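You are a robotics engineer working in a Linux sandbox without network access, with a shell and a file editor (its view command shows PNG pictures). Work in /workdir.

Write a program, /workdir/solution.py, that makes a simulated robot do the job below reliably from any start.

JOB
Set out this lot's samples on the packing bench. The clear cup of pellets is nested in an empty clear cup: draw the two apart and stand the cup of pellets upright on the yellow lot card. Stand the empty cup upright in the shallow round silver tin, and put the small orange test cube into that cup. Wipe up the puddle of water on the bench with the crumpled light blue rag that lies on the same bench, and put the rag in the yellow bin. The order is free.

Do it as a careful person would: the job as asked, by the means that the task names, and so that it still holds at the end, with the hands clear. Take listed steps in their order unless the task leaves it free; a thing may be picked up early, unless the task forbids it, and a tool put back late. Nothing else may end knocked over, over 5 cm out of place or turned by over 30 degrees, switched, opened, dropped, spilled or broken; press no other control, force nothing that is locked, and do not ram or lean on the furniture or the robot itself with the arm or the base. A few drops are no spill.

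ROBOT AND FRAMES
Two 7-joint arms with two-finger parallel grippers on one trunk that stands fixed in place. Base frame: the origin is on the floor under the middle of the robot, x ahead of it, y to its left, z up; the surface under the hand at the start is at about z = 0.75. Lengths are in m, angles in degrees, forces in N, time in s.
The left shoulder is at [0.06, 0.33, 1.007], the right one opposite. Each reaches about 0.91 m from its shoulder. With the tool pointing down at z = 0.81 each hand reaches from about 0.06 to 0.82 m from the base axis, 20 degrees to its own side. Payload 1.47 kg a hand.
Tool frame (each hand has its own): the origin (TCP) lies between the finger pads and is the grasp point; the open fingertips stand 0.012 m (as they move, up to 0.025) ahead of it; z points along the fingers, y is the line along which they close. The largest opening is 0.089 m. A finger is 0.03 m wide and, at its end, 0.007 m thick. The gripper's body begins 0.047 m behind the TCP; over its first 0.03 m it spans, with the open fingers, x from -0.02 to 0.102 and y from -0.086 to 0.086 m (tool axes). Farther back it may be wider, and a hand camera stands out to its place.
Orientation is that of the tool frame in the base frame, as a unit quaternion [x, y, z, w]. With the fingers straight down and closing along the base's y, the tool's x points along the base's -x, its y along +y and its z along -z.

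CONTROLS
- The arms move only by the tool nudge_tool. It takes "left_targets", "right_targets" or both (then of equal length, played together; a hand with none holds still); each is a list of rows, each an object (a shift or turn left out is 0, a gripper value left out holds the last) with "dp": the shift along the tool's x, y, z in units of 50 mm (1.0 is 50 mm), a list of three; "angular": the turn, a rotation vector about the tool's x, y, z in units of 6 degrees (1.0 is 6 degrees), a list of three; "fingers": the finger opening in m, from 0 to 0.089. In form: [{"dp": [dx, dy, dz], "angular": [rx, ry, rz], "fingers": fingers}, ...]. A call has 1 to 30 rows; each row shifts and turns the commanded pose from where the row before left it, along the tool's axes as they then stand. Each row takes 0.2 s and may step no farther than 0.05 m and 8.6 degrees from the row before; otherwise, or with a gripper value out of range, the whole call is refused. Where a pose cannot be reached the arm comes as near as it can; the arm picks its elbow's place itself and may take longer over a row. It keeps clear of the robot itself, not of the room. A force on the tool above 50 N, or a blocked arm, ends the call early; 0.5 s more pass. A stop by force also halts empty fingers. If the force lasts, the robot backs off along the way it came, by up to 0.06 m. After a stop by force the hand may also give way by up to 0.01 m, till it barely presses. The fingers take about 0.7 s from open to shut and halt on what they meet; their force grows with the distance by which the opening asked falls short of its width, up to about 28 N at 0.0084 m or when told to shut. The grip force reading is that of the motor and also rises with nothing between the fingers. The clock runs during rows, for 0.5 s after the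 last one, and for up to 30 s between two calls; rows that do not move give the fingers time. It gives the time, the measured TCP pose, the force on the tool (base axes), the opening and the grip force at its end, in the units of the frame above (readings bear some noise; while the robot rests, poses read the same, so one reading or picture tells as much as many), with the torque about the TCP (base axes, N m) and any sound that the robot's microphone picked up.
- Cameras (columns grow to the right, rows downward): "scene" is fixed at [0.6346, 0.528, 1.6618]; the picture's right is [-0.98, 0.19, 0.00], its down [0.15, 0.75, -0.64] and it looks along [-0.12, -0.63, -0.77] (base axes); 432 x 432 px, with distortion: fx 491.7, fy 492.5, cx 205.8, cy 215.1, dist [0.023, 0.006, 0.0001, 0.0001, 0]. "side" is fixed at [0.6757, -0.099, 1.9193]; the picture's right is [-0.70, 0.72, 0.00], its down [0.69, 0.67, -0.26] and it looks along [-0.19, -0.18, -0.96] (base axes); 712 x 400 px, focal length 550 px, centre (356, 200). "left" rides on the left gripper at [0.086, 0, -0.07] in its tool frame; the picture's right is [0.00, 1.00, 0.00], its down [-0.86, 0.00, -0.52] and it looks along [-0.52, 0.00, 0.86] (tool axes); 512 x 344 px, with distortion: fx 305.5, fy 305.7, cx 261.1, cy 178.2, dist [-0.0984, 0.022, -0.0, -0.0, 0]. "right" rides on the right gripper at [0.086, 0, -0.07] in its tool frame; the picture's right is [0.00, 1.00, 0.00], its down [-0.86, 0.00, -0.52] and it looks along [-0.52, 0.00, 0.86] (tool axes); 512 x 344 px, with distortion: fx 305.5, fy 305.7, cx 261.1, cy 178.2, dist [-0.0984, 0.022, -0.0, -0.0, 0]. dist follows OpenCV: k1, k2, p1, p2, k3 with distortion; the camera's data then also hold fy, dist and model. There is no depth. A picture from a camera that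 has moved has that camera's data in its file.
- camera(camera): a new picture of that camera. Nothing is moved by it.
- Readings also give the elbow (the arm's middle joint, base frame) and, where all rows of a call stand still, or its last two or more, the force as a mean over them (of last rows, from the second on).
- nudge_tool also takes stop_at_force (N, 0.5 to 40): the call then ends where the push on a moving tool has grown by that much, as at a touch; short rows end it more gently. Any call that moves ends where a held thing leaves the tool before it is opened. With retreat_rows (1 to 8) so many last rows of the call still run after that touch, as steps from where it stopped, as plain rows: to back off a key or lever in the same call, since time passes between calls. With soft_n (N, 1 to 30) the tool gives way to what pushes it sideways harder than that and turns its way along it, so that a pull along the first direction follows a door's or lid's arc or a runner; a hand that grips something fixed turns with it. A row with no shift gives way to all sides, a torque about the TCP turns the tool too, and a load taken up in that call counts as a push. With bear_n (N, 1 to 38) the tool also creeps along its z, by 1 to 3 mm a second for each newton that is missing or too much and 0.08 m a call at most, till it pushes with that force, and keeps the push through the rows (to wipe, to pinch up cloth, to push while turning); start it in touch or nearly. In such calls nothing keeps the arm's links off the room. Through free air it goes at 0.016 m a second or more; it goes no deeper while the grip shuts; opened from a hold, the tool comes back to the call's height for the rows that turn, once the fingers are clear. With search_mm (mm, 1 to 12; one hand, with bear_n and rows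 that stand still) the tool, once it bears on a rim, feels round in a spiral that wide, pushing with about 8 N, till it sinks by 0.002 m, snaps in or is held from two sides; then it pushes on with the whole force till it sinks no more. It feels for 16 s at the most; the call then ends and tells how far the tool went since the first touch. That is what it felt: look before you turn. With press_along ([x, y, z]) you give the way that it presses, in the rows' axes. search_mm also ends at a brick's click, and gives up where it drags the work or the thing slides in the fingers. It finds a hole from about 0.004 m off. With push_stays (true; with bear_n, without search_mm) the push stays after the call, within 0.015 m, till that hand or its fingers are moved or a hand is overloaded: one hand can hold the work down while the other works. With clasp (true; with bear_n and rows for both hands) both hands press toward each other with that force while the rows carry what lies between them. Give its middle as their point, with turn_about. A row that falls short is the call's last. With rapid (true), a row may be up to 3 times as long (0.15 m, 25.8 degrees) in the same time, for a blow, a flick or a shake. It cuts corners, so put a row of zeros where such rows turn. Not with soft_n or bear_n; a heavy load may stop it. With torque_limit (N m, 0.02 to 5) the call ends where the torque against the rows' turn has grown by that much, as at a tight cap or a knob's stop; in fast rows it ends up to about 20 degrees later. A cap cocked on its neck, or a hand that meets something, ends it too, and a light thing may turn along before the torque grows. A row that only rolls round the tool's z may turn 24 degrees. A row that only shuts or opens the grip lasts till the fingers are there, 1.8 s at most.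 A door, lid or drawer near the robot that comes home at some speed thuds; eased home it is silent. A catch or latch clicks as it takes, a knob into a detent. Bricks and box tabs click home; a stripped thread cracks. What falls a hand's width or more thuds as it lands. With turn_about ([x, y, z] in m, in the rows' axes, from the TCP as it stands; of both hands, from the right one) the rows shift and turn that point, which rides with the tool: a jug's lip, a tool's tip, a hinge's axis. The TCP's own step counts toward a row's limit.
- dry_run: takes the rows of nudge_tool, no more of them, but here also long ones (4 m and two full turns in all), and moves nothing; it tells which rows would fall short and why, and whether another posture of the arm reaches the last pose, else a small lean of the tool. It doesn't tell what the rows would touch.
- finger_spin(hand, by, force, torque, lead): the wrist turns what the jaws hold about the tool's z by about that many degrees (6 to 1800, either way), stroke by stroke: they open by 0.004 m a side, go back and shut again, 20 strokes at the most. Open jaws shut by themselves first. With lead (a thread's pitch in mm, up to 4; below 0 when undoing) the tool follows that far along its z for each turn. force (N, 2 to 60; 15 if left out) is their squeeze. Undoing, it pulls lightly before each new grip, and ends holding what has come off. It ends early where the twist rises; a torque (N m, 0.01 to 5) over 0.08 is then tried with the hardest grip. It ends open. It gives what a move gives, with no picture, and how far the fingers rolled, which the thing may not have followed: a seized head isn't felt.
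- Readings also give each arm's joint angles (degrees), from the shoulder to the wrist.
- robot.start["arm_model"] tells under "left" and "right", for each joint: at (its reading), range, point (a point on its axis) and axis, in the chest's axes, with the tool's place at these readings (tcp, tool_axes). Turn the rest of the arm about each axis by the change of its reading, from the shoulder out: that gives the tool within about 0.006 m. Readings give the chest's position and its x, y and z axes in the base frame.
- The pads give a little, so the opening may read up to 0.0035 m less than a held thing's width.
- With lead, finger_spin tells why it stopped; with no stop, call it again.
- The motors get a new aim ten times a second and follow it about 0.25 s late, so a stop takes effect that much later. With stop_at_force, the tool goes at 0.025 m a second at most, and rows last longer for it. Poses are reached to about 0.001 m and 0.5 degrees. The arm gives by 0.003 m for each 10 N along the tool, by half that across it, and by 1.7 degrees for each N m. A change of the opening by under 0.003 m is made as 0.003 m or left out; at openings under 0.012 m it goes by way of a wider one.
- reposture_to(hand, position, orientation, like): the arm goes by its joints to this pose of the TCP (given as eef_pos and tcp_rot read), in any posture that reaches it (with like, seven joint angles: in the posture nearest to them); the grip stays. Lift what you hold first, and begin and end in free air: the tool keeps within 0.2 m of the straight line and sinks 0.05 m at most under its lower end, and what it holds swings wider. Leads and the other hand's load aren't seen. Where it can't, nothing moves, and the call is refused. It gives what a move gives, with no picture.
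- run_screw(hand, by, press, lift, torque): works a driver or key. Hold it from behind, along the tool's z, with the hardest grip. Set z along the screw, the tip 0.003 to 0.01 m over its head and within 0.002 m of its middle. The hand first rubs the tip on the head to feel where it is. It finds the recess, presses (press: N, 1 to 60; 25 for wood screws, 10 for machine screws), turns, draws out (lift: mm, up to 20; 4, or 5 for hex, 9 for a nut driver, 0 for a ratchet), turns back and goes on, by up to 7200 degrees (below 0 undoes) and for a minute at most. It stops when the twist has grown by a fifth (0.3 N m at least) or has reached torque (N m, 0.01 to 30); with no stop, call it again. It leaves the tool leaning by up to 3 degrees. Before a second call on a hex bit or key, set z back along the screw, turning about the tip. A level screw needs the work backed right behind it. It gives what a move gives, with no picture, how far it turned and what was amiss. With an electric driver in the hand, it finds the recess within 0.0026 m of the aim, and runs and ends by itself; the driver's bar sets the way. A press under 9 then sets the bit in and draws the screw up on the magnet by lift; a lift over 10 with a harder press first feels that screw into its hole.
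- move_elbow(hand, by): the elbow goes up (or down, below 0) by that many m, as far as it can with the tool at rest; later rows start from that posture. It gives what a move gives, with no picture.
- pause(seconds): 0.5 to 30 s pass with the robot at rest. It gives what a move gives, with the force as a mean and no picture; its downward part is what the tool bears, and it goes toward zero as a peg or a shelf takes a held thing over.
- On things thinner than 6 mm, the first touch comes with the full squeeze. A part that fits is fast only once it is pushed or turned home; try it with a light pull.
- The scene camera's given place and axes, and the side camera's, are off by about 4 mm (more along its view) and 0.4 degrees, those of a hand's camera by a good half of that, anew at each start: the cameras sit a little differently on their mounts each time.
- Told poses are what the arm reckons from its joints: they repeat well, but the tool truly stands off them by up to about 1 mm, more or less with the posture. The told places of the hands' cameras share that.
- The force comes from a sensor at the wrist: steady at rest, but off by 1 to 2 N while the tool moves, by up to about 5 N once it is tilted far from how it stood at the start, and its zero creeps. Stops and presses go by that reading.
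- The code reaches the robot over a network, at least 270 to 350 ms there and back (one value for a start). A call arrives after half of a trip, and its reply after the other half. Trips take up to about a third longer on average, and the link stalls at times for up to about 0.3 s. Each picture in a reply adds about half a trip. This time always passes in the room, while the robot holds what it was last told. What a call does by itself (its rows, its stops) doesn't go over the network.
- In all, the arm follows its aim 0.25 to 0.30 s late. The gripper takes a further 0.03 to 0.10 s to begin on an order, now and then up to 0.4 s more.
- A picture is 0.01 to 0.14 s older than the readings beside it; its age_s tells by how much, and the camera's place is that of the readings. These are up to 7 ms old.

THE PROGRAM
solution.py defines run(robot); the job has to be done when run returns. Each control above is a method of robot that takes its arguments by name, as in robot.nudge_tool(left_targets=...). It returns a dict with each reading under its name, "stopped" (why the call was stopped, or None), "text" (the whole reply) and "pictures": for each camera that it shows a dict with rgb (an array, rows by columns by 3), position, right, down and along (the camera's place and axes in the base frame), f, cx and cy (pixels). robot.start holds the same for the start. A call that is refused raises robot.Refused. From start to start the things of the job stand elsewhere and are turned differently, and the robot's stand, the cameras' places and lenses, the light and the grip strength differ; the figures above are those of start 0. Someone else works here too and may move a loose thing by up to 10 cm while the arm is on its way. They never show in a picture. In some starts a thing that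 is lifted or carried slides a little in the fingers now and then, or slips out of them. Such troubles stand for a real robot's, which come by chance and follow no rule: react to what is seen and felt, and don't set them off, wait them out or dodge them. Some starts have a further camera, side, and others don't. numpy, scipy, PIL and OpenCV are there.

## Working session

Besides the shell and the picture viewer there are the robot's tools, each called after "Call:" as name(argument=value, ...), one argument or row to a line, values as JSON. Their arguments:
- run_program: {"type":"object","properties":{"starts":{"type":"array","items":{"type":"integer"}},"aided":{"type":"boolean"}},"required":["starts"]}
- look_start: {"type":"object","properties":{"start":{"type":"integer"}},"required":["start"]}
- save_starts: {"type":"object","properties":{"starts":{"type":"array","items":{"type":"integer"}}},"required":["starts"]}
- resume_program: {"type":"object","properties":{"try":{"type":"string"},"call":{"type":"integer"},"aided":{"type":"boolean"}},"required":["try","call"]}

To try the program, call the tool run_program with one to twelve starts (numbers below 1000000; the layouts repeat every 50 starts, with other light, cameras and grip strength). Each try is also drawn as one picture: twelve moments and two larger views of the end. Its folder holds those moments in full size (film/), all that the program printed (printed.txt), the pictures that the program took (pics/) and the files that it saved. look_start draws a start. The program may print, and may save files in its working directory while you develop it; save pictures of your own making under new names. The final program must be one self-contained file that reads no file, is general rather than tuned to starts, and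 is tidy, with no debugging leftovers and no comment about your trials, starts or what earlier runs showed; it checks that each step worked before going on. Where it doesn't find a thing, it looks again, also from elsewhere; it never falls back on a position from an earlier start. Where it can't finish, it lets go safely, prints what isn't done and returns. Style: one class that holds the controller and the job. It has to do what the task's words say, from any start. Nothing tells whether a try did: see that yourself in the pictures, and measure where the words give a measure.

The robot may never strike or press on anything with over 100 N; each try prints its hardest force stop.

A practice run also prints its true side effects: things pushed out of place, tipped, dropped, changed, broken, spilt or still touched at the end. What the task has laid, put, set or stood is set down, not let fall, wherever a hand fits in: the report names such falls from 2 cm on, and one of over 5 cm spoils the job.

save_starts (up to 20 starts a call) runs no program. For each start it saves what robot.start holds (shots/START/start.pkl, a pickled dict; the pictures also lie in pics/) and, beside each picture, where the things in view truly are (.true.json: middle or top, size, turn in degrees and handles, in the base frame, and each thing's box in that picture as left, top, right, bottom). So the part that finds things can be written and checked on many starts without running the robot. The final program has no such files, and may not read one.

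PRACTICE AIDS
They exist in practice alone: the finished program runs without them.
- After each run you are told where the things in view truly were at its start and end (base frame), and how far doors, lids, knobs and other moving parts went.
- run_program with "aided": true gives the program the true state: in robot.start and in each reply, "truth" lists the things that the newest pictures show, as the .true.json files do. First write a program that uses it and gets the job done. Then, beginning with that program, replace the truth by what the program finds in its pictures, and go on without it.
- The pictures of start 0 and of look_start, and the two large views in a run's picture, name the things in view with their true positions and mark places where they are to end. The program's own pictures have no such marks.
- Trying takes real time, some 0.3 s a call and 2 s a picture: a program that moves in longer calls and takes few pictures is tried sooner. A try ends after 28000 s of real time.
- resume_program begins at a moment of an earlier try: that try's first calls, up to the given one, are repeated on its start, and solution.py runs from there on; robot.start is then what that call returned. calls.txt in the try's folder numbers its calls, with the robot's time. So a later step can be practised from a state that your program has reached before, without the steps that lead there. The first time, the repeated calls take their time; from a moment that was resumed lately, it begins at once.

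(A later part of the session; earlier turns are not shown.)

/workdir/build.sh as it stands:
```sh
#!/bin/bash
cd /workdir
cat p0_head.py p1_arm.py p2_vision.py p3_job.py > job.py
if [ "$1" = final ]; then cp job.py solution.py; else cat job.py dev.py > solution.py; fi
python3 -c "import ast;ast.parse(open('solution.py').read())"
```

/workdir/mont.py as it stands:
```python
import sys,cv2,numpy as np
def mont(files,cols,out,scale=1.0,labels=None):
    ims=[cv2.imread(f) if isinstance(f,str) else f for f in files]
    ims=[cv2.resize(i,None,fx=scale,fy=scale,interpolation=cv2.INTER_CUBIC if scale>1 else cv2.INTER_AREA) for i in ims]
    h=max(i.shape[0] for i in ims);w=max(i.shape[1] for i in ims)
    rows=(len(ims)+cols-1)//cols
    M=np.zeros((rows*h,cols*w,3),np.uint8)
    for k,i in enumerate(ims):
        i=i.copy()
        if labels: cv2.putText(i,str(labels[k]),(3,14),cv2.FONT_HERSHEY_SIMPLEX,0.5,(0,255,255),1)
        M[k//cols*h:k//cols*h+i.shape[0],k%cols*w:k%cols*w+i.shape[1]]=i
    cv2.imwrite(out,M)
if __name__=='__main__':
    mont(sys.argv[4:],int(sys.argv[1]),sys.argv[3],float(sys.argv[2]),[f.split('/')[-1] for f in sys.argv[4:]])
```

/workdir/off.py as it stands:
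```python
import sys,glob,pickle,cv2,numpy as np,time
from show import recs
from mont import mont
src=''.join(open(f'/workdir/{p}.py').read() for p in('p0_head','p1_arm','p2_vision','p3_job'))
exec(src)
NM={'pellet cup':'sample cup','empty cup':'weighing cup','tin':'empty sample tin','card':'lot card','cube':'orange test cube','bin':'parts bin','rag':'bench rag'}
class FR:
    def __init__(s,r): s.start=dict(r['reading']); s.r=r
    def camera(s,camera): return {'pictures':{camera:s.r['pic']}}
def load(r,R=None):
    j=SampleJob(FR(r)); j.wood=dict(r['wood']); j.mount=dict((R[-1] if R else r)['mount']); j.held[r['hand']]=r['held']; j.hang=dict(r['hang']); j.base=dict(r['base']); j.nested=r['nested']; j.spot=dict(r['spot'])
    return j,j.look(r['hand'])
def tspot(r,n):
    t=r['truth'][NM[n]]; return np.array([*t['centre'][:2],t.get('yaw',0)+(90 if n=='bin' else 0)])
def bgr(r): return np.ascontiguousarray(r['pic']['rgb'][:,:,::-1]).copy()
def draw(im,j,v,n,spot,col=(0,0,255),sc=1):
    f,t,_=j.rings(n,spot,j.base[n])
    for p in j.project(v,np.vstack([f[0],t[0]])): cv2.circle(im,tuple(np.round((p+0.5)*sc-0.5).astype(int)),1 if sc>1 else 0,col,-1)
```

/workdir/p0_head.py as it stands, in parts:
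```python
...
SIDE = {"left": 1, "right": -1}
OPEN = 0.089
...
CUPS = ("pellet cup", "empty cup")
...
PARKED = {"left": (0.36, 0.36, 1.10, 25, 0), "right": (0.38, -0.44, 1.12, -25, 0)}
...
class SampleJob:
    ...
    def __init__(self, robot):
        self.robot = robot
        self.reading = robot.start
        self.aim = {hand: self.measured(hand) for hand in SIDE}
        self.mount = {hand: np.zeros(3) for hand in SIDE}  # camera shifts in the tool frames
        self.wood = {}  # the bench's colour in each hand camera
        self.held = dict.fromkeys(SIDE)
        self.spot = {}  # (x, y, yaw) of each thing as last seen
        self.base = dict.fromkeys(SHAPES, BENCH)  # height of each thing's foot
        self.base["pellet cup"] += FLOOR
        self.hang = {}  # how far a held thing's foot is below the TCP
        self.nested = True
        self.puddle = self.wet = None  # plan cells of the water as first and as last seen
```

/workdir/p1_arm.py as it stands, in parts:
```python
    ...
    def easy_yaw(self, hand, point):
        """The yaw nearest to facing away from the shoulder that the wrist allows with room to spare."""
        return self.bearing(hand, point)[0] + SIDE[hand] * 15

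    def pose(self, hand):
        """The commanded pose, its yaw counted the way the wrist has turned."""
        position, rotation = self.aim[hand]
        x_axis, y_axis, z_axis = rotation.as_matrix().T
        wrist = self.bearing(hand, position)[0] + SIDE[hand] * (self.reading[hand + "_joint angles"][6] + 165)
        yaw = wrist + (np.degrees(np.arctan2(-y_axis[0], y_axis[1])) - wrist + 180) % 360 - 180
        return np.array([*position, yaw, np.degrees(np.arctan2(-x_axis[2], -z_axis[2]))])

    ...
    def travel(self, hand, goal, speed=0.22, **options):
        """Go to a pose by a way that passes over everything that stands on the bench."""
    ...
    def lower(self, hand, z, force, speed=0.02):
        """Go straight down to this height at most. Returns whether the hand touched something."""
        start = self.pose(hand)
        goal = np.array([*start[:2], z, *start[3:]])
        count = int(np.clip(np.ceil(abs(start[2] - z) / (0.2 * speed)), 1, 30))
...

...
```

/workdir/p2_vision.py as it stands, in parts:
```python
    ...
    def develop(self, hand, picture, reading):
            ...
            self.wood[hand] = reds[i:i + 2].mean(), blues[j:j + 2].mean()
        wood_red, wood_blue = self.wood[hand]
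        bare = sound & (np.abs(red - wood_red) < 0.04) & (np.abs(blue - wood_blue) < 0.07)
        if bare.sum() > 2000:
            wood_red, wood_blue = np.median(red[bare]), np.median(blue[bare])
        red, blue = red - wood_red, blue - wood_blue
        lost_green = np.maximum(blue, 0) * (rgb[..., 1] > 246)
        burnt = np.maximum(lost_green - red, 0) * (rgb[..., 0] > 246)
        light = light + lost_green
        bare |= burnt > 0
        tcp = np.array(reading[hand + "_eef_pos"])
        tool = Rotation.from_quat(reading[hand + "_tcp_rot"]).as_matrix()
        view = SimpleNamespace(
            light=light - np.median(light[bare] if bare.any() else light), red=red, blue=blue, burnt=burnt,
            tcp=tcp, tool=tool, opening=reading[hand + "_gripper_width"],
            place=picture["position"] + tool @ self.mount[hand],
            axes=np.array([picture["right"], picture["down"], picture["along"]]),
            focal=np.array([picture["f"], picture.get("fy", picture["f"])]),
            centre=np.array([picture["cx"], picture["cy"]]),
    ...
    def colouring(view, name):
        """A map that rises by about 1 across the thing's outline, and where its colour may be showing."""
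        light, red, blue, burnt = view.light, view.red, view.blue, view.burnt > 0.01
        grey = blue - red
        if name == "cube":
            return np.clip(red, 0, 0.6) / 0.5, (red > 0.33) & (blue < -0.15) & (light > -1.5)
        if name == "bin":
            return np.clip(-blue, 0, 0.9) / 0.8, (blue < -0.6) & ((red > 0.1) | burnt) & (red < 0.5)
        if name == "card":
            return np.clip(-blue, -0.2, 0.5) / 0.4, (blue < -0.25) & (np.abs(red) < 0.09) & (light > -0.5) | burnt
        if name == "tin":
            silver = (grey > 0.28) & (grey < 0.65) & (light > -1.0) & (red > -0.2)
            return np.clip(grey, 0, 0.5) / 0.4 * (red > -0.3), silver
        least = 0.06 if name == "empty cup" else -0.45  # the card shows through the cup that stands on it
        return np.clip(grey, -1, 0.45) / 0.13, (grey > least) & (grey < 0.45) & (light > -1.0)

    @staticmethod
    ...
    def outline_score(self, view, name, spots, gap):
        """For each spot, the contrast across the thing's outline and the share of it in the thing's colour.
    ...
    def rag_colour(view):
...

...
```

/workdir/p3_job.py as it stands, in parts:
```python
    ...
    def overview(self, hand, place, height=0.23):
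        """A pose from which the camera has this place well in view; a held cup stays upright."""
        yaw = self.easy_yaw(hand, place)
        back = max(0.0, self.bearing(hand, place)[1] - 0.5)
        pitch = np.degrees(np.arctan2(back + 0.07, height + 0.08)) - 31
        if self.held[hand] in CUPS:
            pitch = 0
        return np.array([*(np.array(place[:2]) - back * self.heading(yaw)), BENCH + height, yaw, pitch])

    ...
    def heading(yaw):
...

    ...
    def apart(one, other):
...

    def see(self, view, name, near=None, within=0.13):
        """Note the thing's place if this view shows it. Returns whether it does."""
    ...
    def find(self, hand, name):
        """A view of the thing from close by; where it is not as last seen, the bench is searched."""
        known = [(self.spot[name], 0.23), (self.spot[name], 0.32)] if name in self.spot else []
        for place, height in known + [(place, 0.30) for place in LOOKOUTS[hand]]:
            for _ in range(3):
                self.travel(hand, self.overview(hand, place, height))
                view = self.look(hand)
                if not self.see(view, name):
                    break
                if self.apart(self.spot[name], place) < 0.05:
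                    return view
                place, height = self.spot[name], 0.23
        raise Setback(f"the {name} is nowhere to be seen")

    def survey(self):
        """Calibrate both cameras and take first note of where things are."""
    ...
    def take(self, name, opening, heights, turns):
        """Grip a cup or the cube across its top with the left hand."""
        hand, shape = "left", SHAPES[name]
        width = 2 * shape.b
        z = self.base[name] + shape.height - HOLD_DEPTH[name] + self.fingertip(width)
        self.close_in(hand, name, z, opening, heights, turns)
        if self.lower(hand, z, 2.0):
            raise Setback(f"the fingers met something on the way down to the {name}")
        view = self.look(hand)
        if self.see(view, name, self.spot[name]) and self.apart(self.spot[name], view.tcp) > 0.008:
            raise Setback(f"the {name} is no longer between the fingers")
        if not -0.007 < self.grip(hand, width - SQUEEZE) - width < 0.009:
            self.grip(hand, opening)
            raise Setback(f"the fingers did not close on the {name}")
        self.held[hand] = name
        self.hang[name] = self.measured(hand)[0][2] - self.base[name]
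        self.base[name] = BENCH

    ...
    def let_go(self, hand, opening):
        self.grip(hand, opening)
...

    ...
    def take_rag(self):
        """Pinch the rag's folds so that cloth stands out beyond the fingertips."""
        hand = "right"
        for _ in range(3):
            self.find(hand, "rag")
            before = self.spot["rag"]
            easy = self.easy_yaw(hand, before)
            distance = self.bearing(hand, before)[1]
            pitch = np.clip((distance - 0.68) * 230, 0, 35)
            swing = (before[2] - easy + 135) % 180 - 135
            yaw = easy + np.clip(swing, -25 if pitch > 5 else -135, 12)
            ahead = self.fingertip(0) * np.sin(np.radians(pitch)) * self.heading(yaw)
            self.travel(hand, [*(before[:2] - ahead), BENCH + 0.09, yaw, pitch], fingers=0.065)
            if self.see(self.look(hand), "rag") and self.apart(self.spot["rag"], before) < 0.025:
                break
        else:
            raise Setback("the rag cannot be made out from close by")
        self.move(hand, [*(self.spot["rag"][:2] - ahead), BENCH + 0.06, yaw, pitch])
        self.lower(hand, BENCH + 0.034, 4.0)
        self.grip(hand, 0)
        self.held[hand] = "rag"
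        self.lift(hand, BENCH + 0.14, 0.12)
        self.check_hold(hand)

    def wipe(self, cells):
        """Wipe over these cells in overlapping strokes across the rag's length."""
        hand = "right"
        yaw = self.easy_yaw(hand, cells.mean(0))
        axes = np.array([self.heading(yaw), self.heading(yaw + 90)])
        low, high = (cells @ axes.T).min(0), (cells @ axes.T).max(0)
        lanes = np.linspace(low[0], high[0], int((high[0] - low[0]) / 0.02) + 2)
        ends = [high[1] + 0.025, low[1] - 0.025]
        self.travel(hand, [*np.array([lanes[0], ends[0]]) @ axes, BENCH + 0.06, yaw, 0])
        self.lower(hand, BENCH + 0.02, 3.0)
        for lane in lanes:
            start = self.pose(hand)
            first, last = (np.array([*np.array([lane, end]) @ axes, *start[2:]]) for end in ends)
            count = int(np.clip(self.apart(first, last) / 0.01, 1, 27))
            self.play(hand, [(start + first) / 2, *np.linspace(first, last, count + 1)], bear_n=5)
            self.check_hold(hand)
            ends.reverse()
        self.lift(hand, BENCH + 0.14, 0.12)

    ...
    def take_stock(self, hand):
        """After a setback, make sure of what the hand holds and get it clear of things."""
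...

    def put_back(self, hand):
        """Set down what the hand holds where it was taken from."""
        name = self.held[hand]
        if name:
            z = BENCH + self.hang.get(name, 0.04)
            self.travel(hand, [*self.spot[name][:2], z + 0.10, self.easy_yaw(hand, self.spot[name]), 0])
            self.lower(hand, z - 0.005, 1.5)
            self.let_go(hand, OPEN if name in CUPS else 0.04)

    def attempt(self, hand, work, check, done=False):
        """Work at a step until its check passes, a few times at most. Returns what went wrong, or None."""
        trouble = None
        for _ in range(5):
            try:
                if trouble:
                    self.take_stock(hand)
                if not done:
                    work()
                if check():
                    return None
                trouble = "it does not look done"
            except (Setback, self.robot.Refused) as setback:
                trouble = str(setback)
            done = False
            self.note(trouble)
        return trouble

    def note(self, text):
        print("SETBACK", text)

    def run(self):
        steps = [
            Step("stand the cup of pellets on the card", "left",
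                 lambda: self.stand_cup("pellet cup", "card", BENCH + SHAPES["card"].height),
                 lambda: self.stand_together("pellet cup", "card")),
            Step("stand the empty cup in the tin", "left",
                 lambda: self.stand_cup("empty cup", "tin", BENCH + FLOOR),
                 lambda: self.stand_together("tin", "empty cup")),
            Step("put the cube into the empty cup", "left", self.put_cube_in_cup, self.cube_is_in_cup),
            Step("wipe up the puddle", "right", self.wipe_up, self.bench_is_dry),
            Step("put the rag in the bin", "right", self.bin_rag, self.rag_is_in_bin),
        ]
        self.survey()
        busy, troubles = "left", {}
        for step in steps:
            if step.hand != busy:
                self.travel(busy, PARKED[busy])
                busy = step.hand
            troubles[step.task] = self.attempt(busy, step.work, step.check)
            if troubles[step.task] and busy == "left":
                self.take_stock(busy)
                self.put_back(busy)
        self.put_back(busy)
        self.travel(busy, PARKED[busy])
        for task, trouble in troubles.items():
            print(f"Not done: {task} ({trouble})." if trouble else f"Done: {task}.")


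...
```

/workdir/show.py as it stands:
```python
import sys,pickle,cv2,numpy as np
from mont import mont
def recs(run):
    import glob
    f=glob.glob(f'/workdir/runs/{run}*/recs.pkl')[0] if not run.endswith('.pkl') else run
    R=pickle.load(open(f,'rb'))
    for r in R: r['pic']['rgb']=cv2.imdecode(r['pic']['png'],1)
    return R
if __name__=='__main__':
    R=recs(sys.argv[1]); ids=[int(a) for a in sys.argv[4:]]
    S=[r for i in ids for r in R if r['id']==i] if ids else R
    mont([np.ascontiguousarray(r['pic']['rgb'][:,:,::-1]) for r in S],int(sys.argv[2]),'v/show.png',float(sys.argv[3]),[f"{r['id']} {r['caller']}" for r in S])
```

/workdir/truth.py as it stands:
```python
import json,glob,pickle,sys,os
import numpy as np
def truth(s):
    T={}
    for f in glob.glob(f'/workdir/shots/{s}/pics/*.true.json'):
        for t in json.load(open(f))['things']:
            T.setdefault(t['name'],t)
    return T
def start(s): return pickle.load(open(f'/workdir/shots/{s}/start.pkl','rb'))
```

View /workdir/v/a.png

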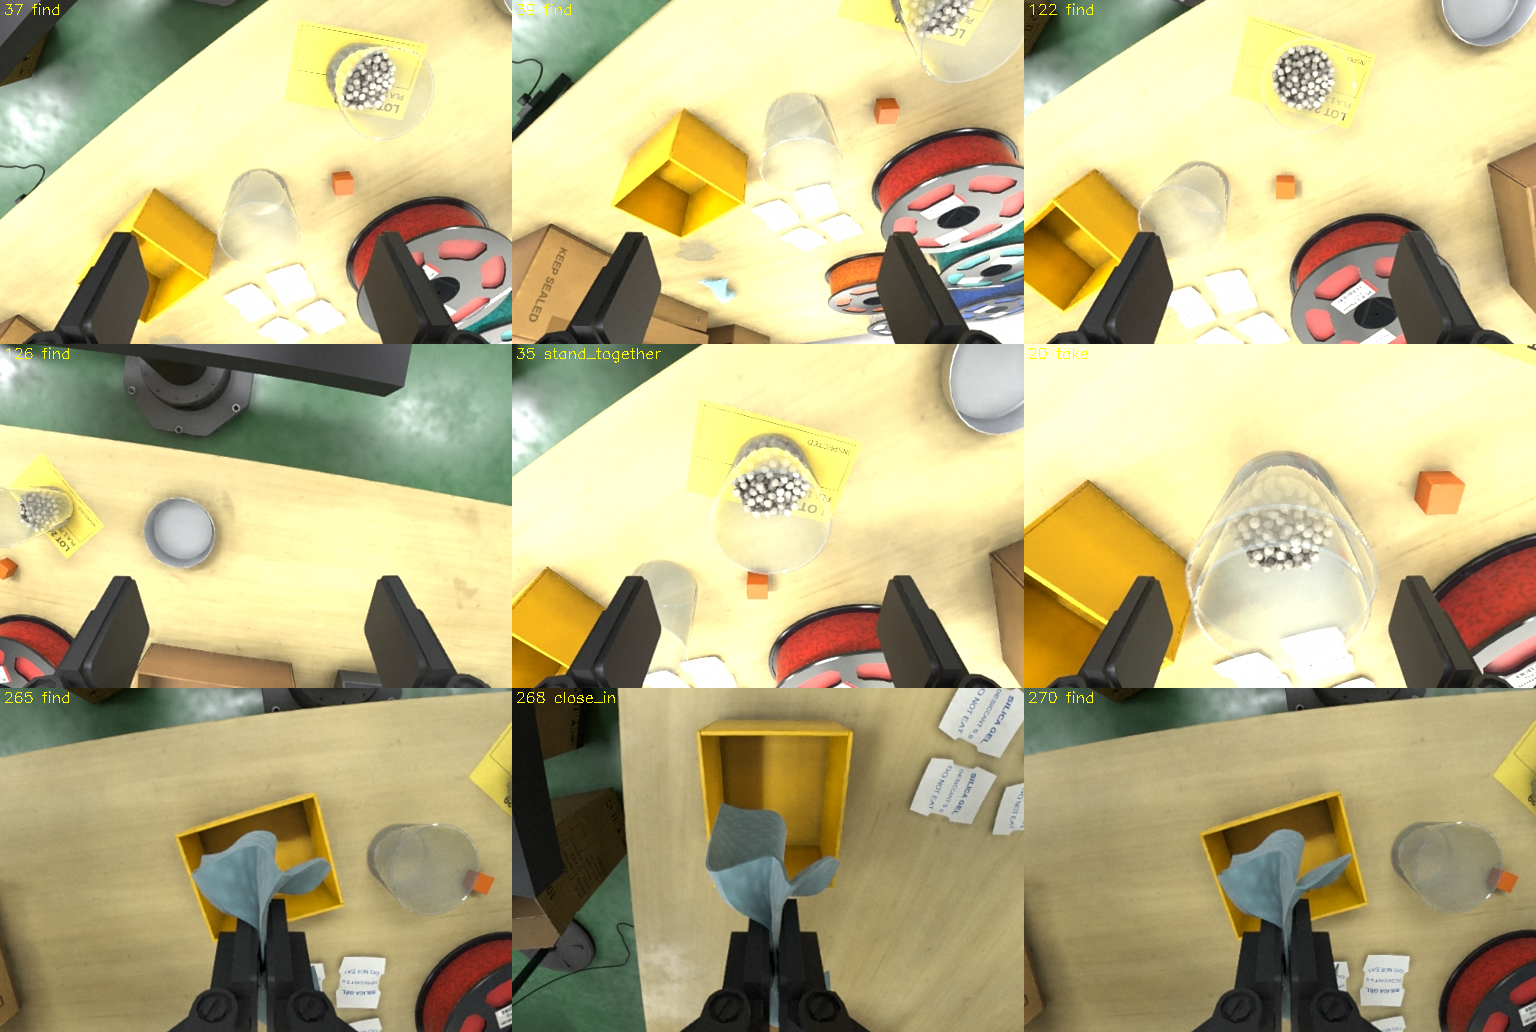

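View /workdir/v/b.png

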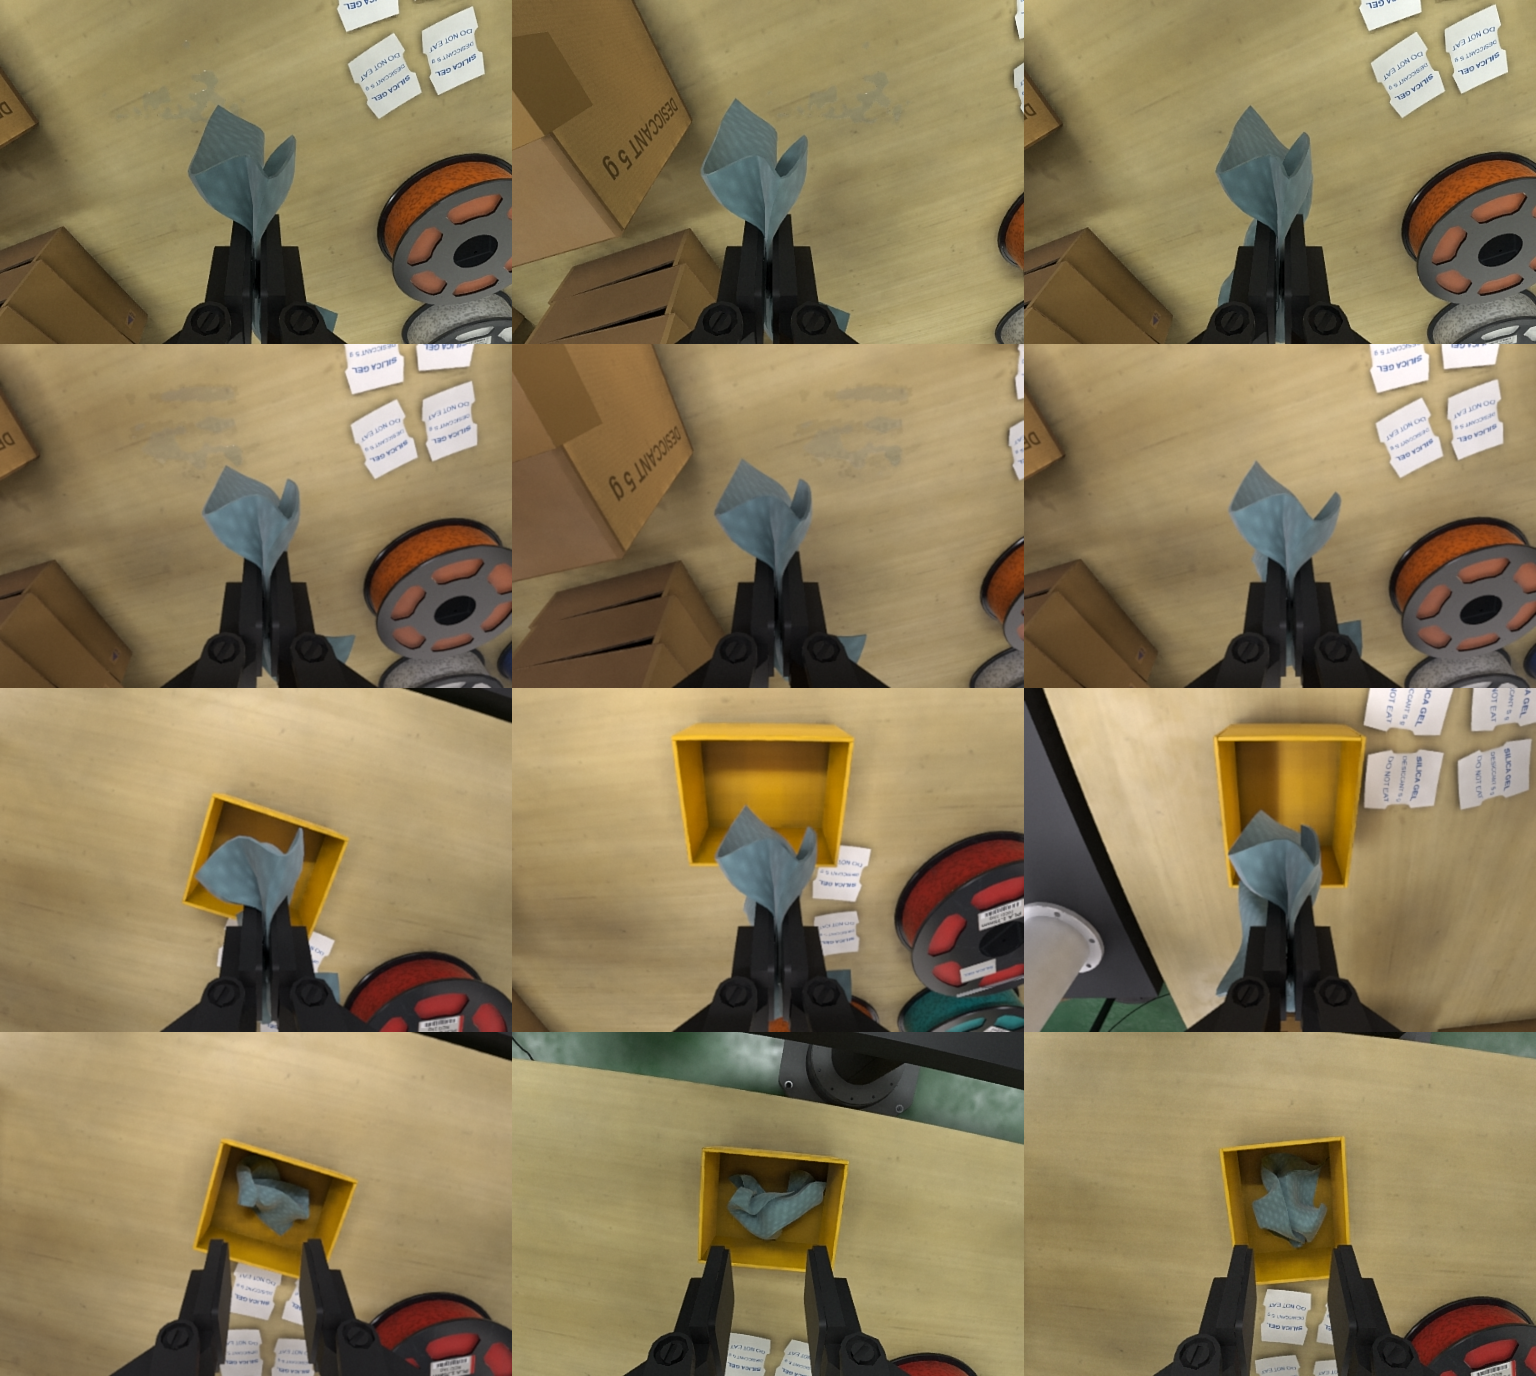

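```bash
cd /workdir && cat > t7.py <<'E'
from off import *
def probe(run,i,n,spot=None):
    R=recs(run); r=[r for r in R if r['id']==i][0]; j,v=load(r,R)
    s=tspot(r,n) if spot is None else np.array(spot)
    got={}
    os_=j.sample
    pts=[]
    def smp(im,px):
        pts.append(px); return os_(im,px)
    j.sample=smp; sc=j.outline_score(v,n,s,3.0); j.sample=os_
    outside,inside=pts[0][0],pts[1][0]
    ok=(os_(v.clear,inside)*os_(v.clear,outside)>0.99)&(os_(j.rag_colour(v),inside)<0.5)
    print(run,i,n,np.ravel(sc).round(2),'seen',ok.mean().round(2))
    for nm,p in(('in',inside),('out',outside)):
        print('   ',nm,*[f'{k} {np.percentile(os_(getattr(v,k),p[ok]),[10,50,90]).round(2)}' for k in('light','red','blue','burnt')])
probe('013_start44',37,'empty cup'); probe('013_start44',37,'empty cup',(0.5932,-0.2547,0)); probe('013_start44',39,'empty cup');probe('013_start44',122,'empty cup')
probe('013_start44',122,'cube');probe('013_start44',124,'cube');probe('013_start44',20,'cube')
probe('013_start44',268,'bin');probe('013_start2',140,'bin');probe('013_start2',145,'bin');probe('013_start2',137,'bin');probe('013_start1',138,'bin')
probe('013_start44',3,'card');probe('013_start1',3,'card');probe('013_start2',3,'card')
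E
python3 t7.py; python3 - <<'E'
from truth import *
for h in('left','right'):
    m=[(int(np.percentile(start(s)['pictures'][h]['rgb'][...,1],70)),s) for s in range(60)]
    print(h,sorted(m))
E
```

```text
013_start44 37 empty cup [0.74 1.  ] seen 1.0
    in light [-0.38 -0.15  0.16] red [-0.11 -0.07 -0.04] blue [0.09 0.12 0.17] burnt [0.   0.   0.28]
    out light [-0.36 -0.02  0.08] red [-0.11 -0.09  0.02] blue [-0.03  0.04  0.1 ] burnt [0.  0.1 0.2]
013_start44 37 empty cup [0.86 0.99] seen 0.5
    in light [0.04 0.28 0.32] red [-0.11 -0.11 -0.09] blue [0.16 0.3  0.33] burnt [0.14 0.4  0.43]
    out light [-0.17 -0.01  0.13] red [-0.11 -0.09 -0.04] blue [0.01 0.03 0.15] burnt [0.   0.11 0.25]
013_start44 39 empty cup [0.39 1.  ] seen 1.0
    in light [-0.22 -0.13  0.27] red [-0.11 -0.08 -0.06] blue [0.08 0.12 0.32] burnt [0.   0.02 0.42]
    out light [-0.13 -0.    0.27] red [-0.11 -0.11 -0.03] blue [-0.    0.07  0.32] burnt [0.03 0.16 0.43]
013_start44 122 empty cup [0.58 0.93] seen 0.79
    in light [-0.44 -0.28  0.12] red [-0.1  -0.06 -0.02] blue [0.04 0.13 0.15] burnt [0.   0.   0.25]
    out light [-0.31 -0.03  0.11] red [-0.1  -0.09 -0.01] blue [-0.03  0.04  0.14] burnt [0.   0.12 0.24]
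013_start44 122 cube [0.7  0.26] seen 1.0
    in light [-0.76 -0.39 -0.33] red [0.18 0.26 0.51] blue [-0.49 -0.36 -0.27] burnt [0. 0. 0.]
    out light [-0.35 -0.23 -0.03] red [-0.09  0.02  0.06] blue [-0.04 -0.01  0.01] burnt [0.  0.  0.1]
013_start44 124 cube [0.67 0.2 ] seen 1.0
    in light [-0.54 -0.42 -0.36] red [0.2  0.26 0.38] blue [-0.52 -0.35 -0.23] burnt [0. 0. 0.]
    out light [-0.29 -0.21 -0.04] red [-0.1   0.01  0.07] blue [-0.07 -0.02  0.  ] burnt [0.  0.  0.1]
013_start44 20 cube [0.48 0.5 ] seen 1.0
    in light [-0.93 -0.55 -0.18] red [-0.03  0.26  0.49] blue [-0.44 -0.24 -0.04] burnt [0.   0.   0.04]
    out light [-0.62 -0.22 -0.1 ] red [-0.1  -0.02  0.1 ] blue [-0.03 -0.01  0.01] burnt [0.   0.02 0.11]
013_start44 268 bin [0.47 0.29] seen 0.73
    in light [-0.25 -0.12  0.15] red [-0.05  0.12  0.15] blue [-0.98 -0.44  0.07] burnt [0. 0. 0.]
    out light [-0.4  -0.24  0.07] red [-0.01  0.02  0.06] blue [-0.08  0.01  0.05] burnt [0. 0. 0.]
013_start2 140 bin [0.66 0.38] seen 0.85
    in light [0.01 0.09 0.13] red [0.08 0.11 0.14] blue [-0.98 -0.62 -0.39] burnt [0. 0. 0.]
    out light [-0.08  0.    0.17] red [-0.07  0.01  0.01] blue [-0.03 -0.01  0.24] burnt [0. 0. 0.]
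013_start2 145 bin [0.76 0.55] seen 0.83
    in light [-0.13 -0.05  0.09] red [0.11 0.13 0.15] blue [-0.93 -0.67 -0.44] burnt [0. 0. 0.]
    out light [-0.36  0.06  0.17] red [-0.    0.01  0.05] blue [-0.06 -0.01  0.05] burnt [0. 0. 0.]
013_start2 137 bin [0.88 0.9 ] seen 0.75
    in light [-0.04  0.02  0.13] red [0.1  0.13 0.14] blue [-0.98 -0.88 -0.75] burnt [0. 0. 0.]
    out light [-0.12 -0.09 -0.02] red [0.   0.01 0.03] blue [-0.08 -0.03 -0.01] burnt [0. 0. 0.]
013_start1 138 bin [0.63 0.33] seen 0.85
    in light [-0.36 -0.27 -0.06] red [0.09 0.14 0.18] blue [-1.44 -0.56 -0.42] burnt [0. 0. 0.]
    out light [-0.5  -0.23  0.01] red [-0.01  0.01  0.06] blue [-0.1  -0.    0.06] burnt [0. 0. 0.]
013_start44 3 card [0.95 0.99] seen 1.0
    in light [-0.02 -0.01 -0.01] red [-0.1  -0.1  -0.09] blue [-0.24 -0.18 -0.16] burnt [0.09 0.1  0.1 ]
    out light [-0.    0.06  0.08] red [-0.1  -0.1  -0.09] blue [0.01 0.07 0.09] burnt [0.1  0.17 0.19]
013_start1 3 card [0.9  0.99] seen 1.0
    in light [0.12 0.18 0.23] red [-0.    0.    0.01] blue [-0.43 -0.37 -0.34] burnt [0. 0. 0.]
    out light [-0.05  0.01  0.06] red [-0.01 -0.    0.01] blue [-0.02  0.01  0.04] burnt [0. 0. 0.]
013_start2 3 card [0.91 1.  ] seen 1.0
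    in light [0.11 0.16 0.25] red [0.   0.01 0.01] blue [-0.44 -0.42 -0.37] burnt [0. 0. 0.]
    out light [-0.03  0.    0.05] red [-0.    0.    0.01] blue [-0.03 -0.01  0.  ] burnt [0. 0. 0.]
left [(85, 35), (107, 38), (126, 5), (134, 53), (134, 59), (136, 21), (138, 9), (139, 14), (139, 19), (140, 31), (140, 34), (145, 37), (145, 46), (146, 2), (146, 15), (147, 39), (148, 18), (148, 32), (149, 24), (149, 50), (150, 10), (150, 20), (151, 11), (152, 7), (152, 22), (152, 33), (152, 51), (152, 54), (153, 4), (153, 58), (155, 40), (155, 49), (156, 16), (156, 23), (156, 55), (156, 57), (157, 6), (158, 28), (159, 3), (159, 43), (160, 29), (161, 1), (162, 25), (163, 45), (165, 42), (166, 8), (168, 0), (170, 30), (171, 36), (173, 27), (174, 13), (176, 17), (178, 12), (180, 41), (185, 56), (186, 26), (187, 47), (204, 48), (209, 52), (254, 44)]
right [(122, 56), (126, 0), (126, 59), (134, 48), (135, 4), (137, 33), (138, 37), (138, 46), (139, 2), (140, 7), (140, 26), (141, 25), (141, 49), (144, 8), (144, 9), (144, 14), (145, 35), (146, 55), (147, 1), (147, 23), (149, 12), (149, 16), (149, 24), (150, 41), (150, 50), (150, 53), (151, 51), (153, 6), (154, 10), (154, 15), (155, 19), (156, 21), (156, 29), (156, 30), (157, 3), (157, 31), (158, 38), (159, 40), (161, 52), (162, 43), (162, 45), (163, 34), (164, 11), (164, 17), (165, 27), (165, 36), (166, 5), (169, 44), (170, 18), (170, 54), (171, 22), (171, 42), (173, 13), (173, 47), (174, 20), (174, 57), (175, 58), (177, 28), (180, 39), (189, 32)]
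```

```bash
cd /workdir && python3 - <<'E'
s=open('p2_vision.py').read()
s=s.replace('''        light = light + lost_green
''','''        light = light + lost_green
        red = red + 0.25 * (rgb[..., 0] > 246) * (red > 0.13)  # reddish things lose their red first
''')
s=s.replace('''return np.clip(-blue, 0, 0.9) / 0.8, (blue < -0.6) & ((red > 0.1) | burnt) & (red < 0.5)''','''return np.clip(-blue, 0, 0.6) / 0.45, (blue < -0.35) & ((red > 0.06) | burnt) & (red < 0.5)''')
s=s.replace('''        least = 0.06 if name == "empty cup" else -0.45  # the card shows through the cup that stands on it
        return np.clip(grey, -1, 0.45) / 0.13, (grey > least) & (grey < 0.45) & (light > -1.0)
''','''        clear = (grey < 0.45) & (light > -1.0)
        if name == "empty cup":  # the other cup is known by its pellets, and the card may show through it
            clear &= (grey > 0.06) & (light < 0.22)
        return np.clip(grey, -1, 0.45) / 0.13, clear
''')
open('p2_vision.py','w').write(s)
s=open('p3_job.py').read()
s=s.replace('''        """A pose from which the camera has this place well in view; a held cup stays upright."""
        yaw = self.easy_yaw(hand, place)
''','''        """A pose from which the camera has this place well in view, past a held rag; a held cup stays upright."""
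        yaw = self.easy_yaw(hand, place)
        if self.held[hand] == "rag":
            place = place[:2] + 0.11 * self.heading(yaw + 90)
''')
s=s.replace('''                if not self.see(view, name):
                    break
                if self.apart(self.spot[name], place) < 0.05:''','''                if not (self.see(view, name, place, 0.04) or self.see(view, name)):
                    break
                if self.apart(self.spot[name], place) < 0.05:''')
s=s.replace('''        self.held[hand] = name
        self.hang[name]''','''        self.held[hand], self.taken_at[hand] = name, self.pose(hand)
        self.hang[name]''')
s=s.replace('''        self.held[hand] = "rag"
''','''        self.held[hand], self.taken_at[hand] = "rag", self.pose(hand)
''')
s=s.replace("int((high[0] - low[0]) / 0.02) + 2","int((high[0] - low[0]) / 0.012) + 2")
a=s.index('    def put_back('); b=s.index('    def attempt(')
s=s[:a]+'''    def withdraw(self, hand):
        """Set down what the hand still holds where it was taken from, and park the hand."""
        for _ in range(2):
            try:
                if self.held[hand]:
                    self.take_stock(hand)
                if self.held[hand]:
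                    self.travel(hand, self.taken_at[hand] + (0, 0, 0.09, 0, 0))
                    self.lower(hand, self.taken_at[hand][2] - 0.005, 1.5)
                    self.let_go(hand, OPEN if self.held[hand] in CUPS else 0.04)
                self.travel(hand, PARKED[hand])
                return
            except (Setback, self.robot.Refused) as setback:
                print(f"The {hand} hand could not withdraw: {setback}")

'''+s[b:]
a=s.index('        self.survey()'); b=s.index('        for task, trouble in')
s=s[:a]+'''        self.survey()
        busy, troubles = "left", {}
        for step in steps + steps[:3]:  # the samples are looked over once more at the end
            if step.hand != busy or self.held["left"]:
                self.withdraw(busy)
                busy = step.hand
            troubles[step.task] = self.attempt(step, done=troubles.get(step.task) == "")
        self.withdraw(busy)
'''+s[b:]
a=s.index('    def attempt('); b=s.index('    def note(')
s=s[:a]+'''    def attempt(self, step, done):
        """Work at a step until its check passes, a few times at most. Returns what went wrong, if anything."""
        trouble = ""
        for _ in range(5):
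            try:
                if trouble:
                    self.take_stock(step.hand)
                if trouble or not done:
                    step.work()
                if step.check():
                    return ""
                trouble = "it does not look done"
            except (Setback, self.robot.Refused) as setback:
                trouble = str(setback)
            self.note(trouble)
        return trouble

'''+s[b:]
open('p3_job.py','w').write(s)
s=open('p0_head.py').read()
s=s.replace("        self.held = dict.fromkeys(SIDE)\n","        self.held = dict.fromkeys(SIDE)\n        self.taken_at = {}  # the pose at which each hand took what it holds\n")
open('p0_head.py','w').write(s)
E
./build.sh; cat > t8.py <<'E'
from off import *
def f(run,i,n,near=None):
    R=recs(run); r=[r for r in R if r['id']==i][0]; j,v=load(r,R); j.last_fit=(0,0)
    ok=j.see(v,n); print(run,i,n,ok and np.round((j.spot[n]-tspot(r,n))*(1000,1000,1),1),np.round(j.last_fit,2))
for i in(37,39,41,101,122): f('013_start44',i,'empty cup')
for i in(3,122,124,126,128,130,134): f('013_start44',i,'cube')
for i in(268,273,278,283,5,39): f('013_start44',i,'bin')
for i in(137,140,145): f('013_start2',i,'bin')
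E
python3 t8.py
```

```text
013_start44 37 empty cup [-0.  -1.8 90. ] [0.8  0.96]
013_start44 39 empty cup False [0.55 0.87]
013_start44 41 empty cup False [0.47 0.98]
013_start44 101 empty cup False [0.74 0.53]
013_start44 122 empty cup False [0.4 1. ]
013_start44 3 cube [ -1.   -2.3 105.6] [0.92 0.95]
013_start44 122 cube [ -2.   -0.5 180.6] [0.91 0.97]
013_start44 124 cube [ -3.   -1.8 178.7] [0.91 0.93]
013_start44 126 cube [ -0.2  -4.  181.2] [0.91 0.99]
013_start44 128 cube [ -2.5  -1.  179.3] [0.9  0.97]
013_start44 130 cube [ -3.7  -0.5 184.3] [0.91 0.96]
013_start44 134 cube [ -2.7  -1.5 180.6] [0.91 0.91]
013_start44 268 bin [  0.5   0.  180.3] [0.86 0.93]
013_start44 273 bin [  0.5   0.5 180.4] [0.92 1.  ]
013_start44 278 bin [  0.8   0.5 180.4] [0.9  0.96]
013_start44 283 bin [  0.5   0.5 180.4] [0.93 0.99]
013_start44 5 bin False [0.52 0.54]
013_start44 39 bin [ -2.   -0.5 180.4] [0.97 0.63]
013_start2 137 bin [-1.2 -0.   0. ] [0.96 1.  ]
013_start2 140 bin [-1.  -0.5 -0.6] [0.93 0.95]
013_start2 145 bin [-0.7 -0.5  0. ] [0.94 1.  ]
```

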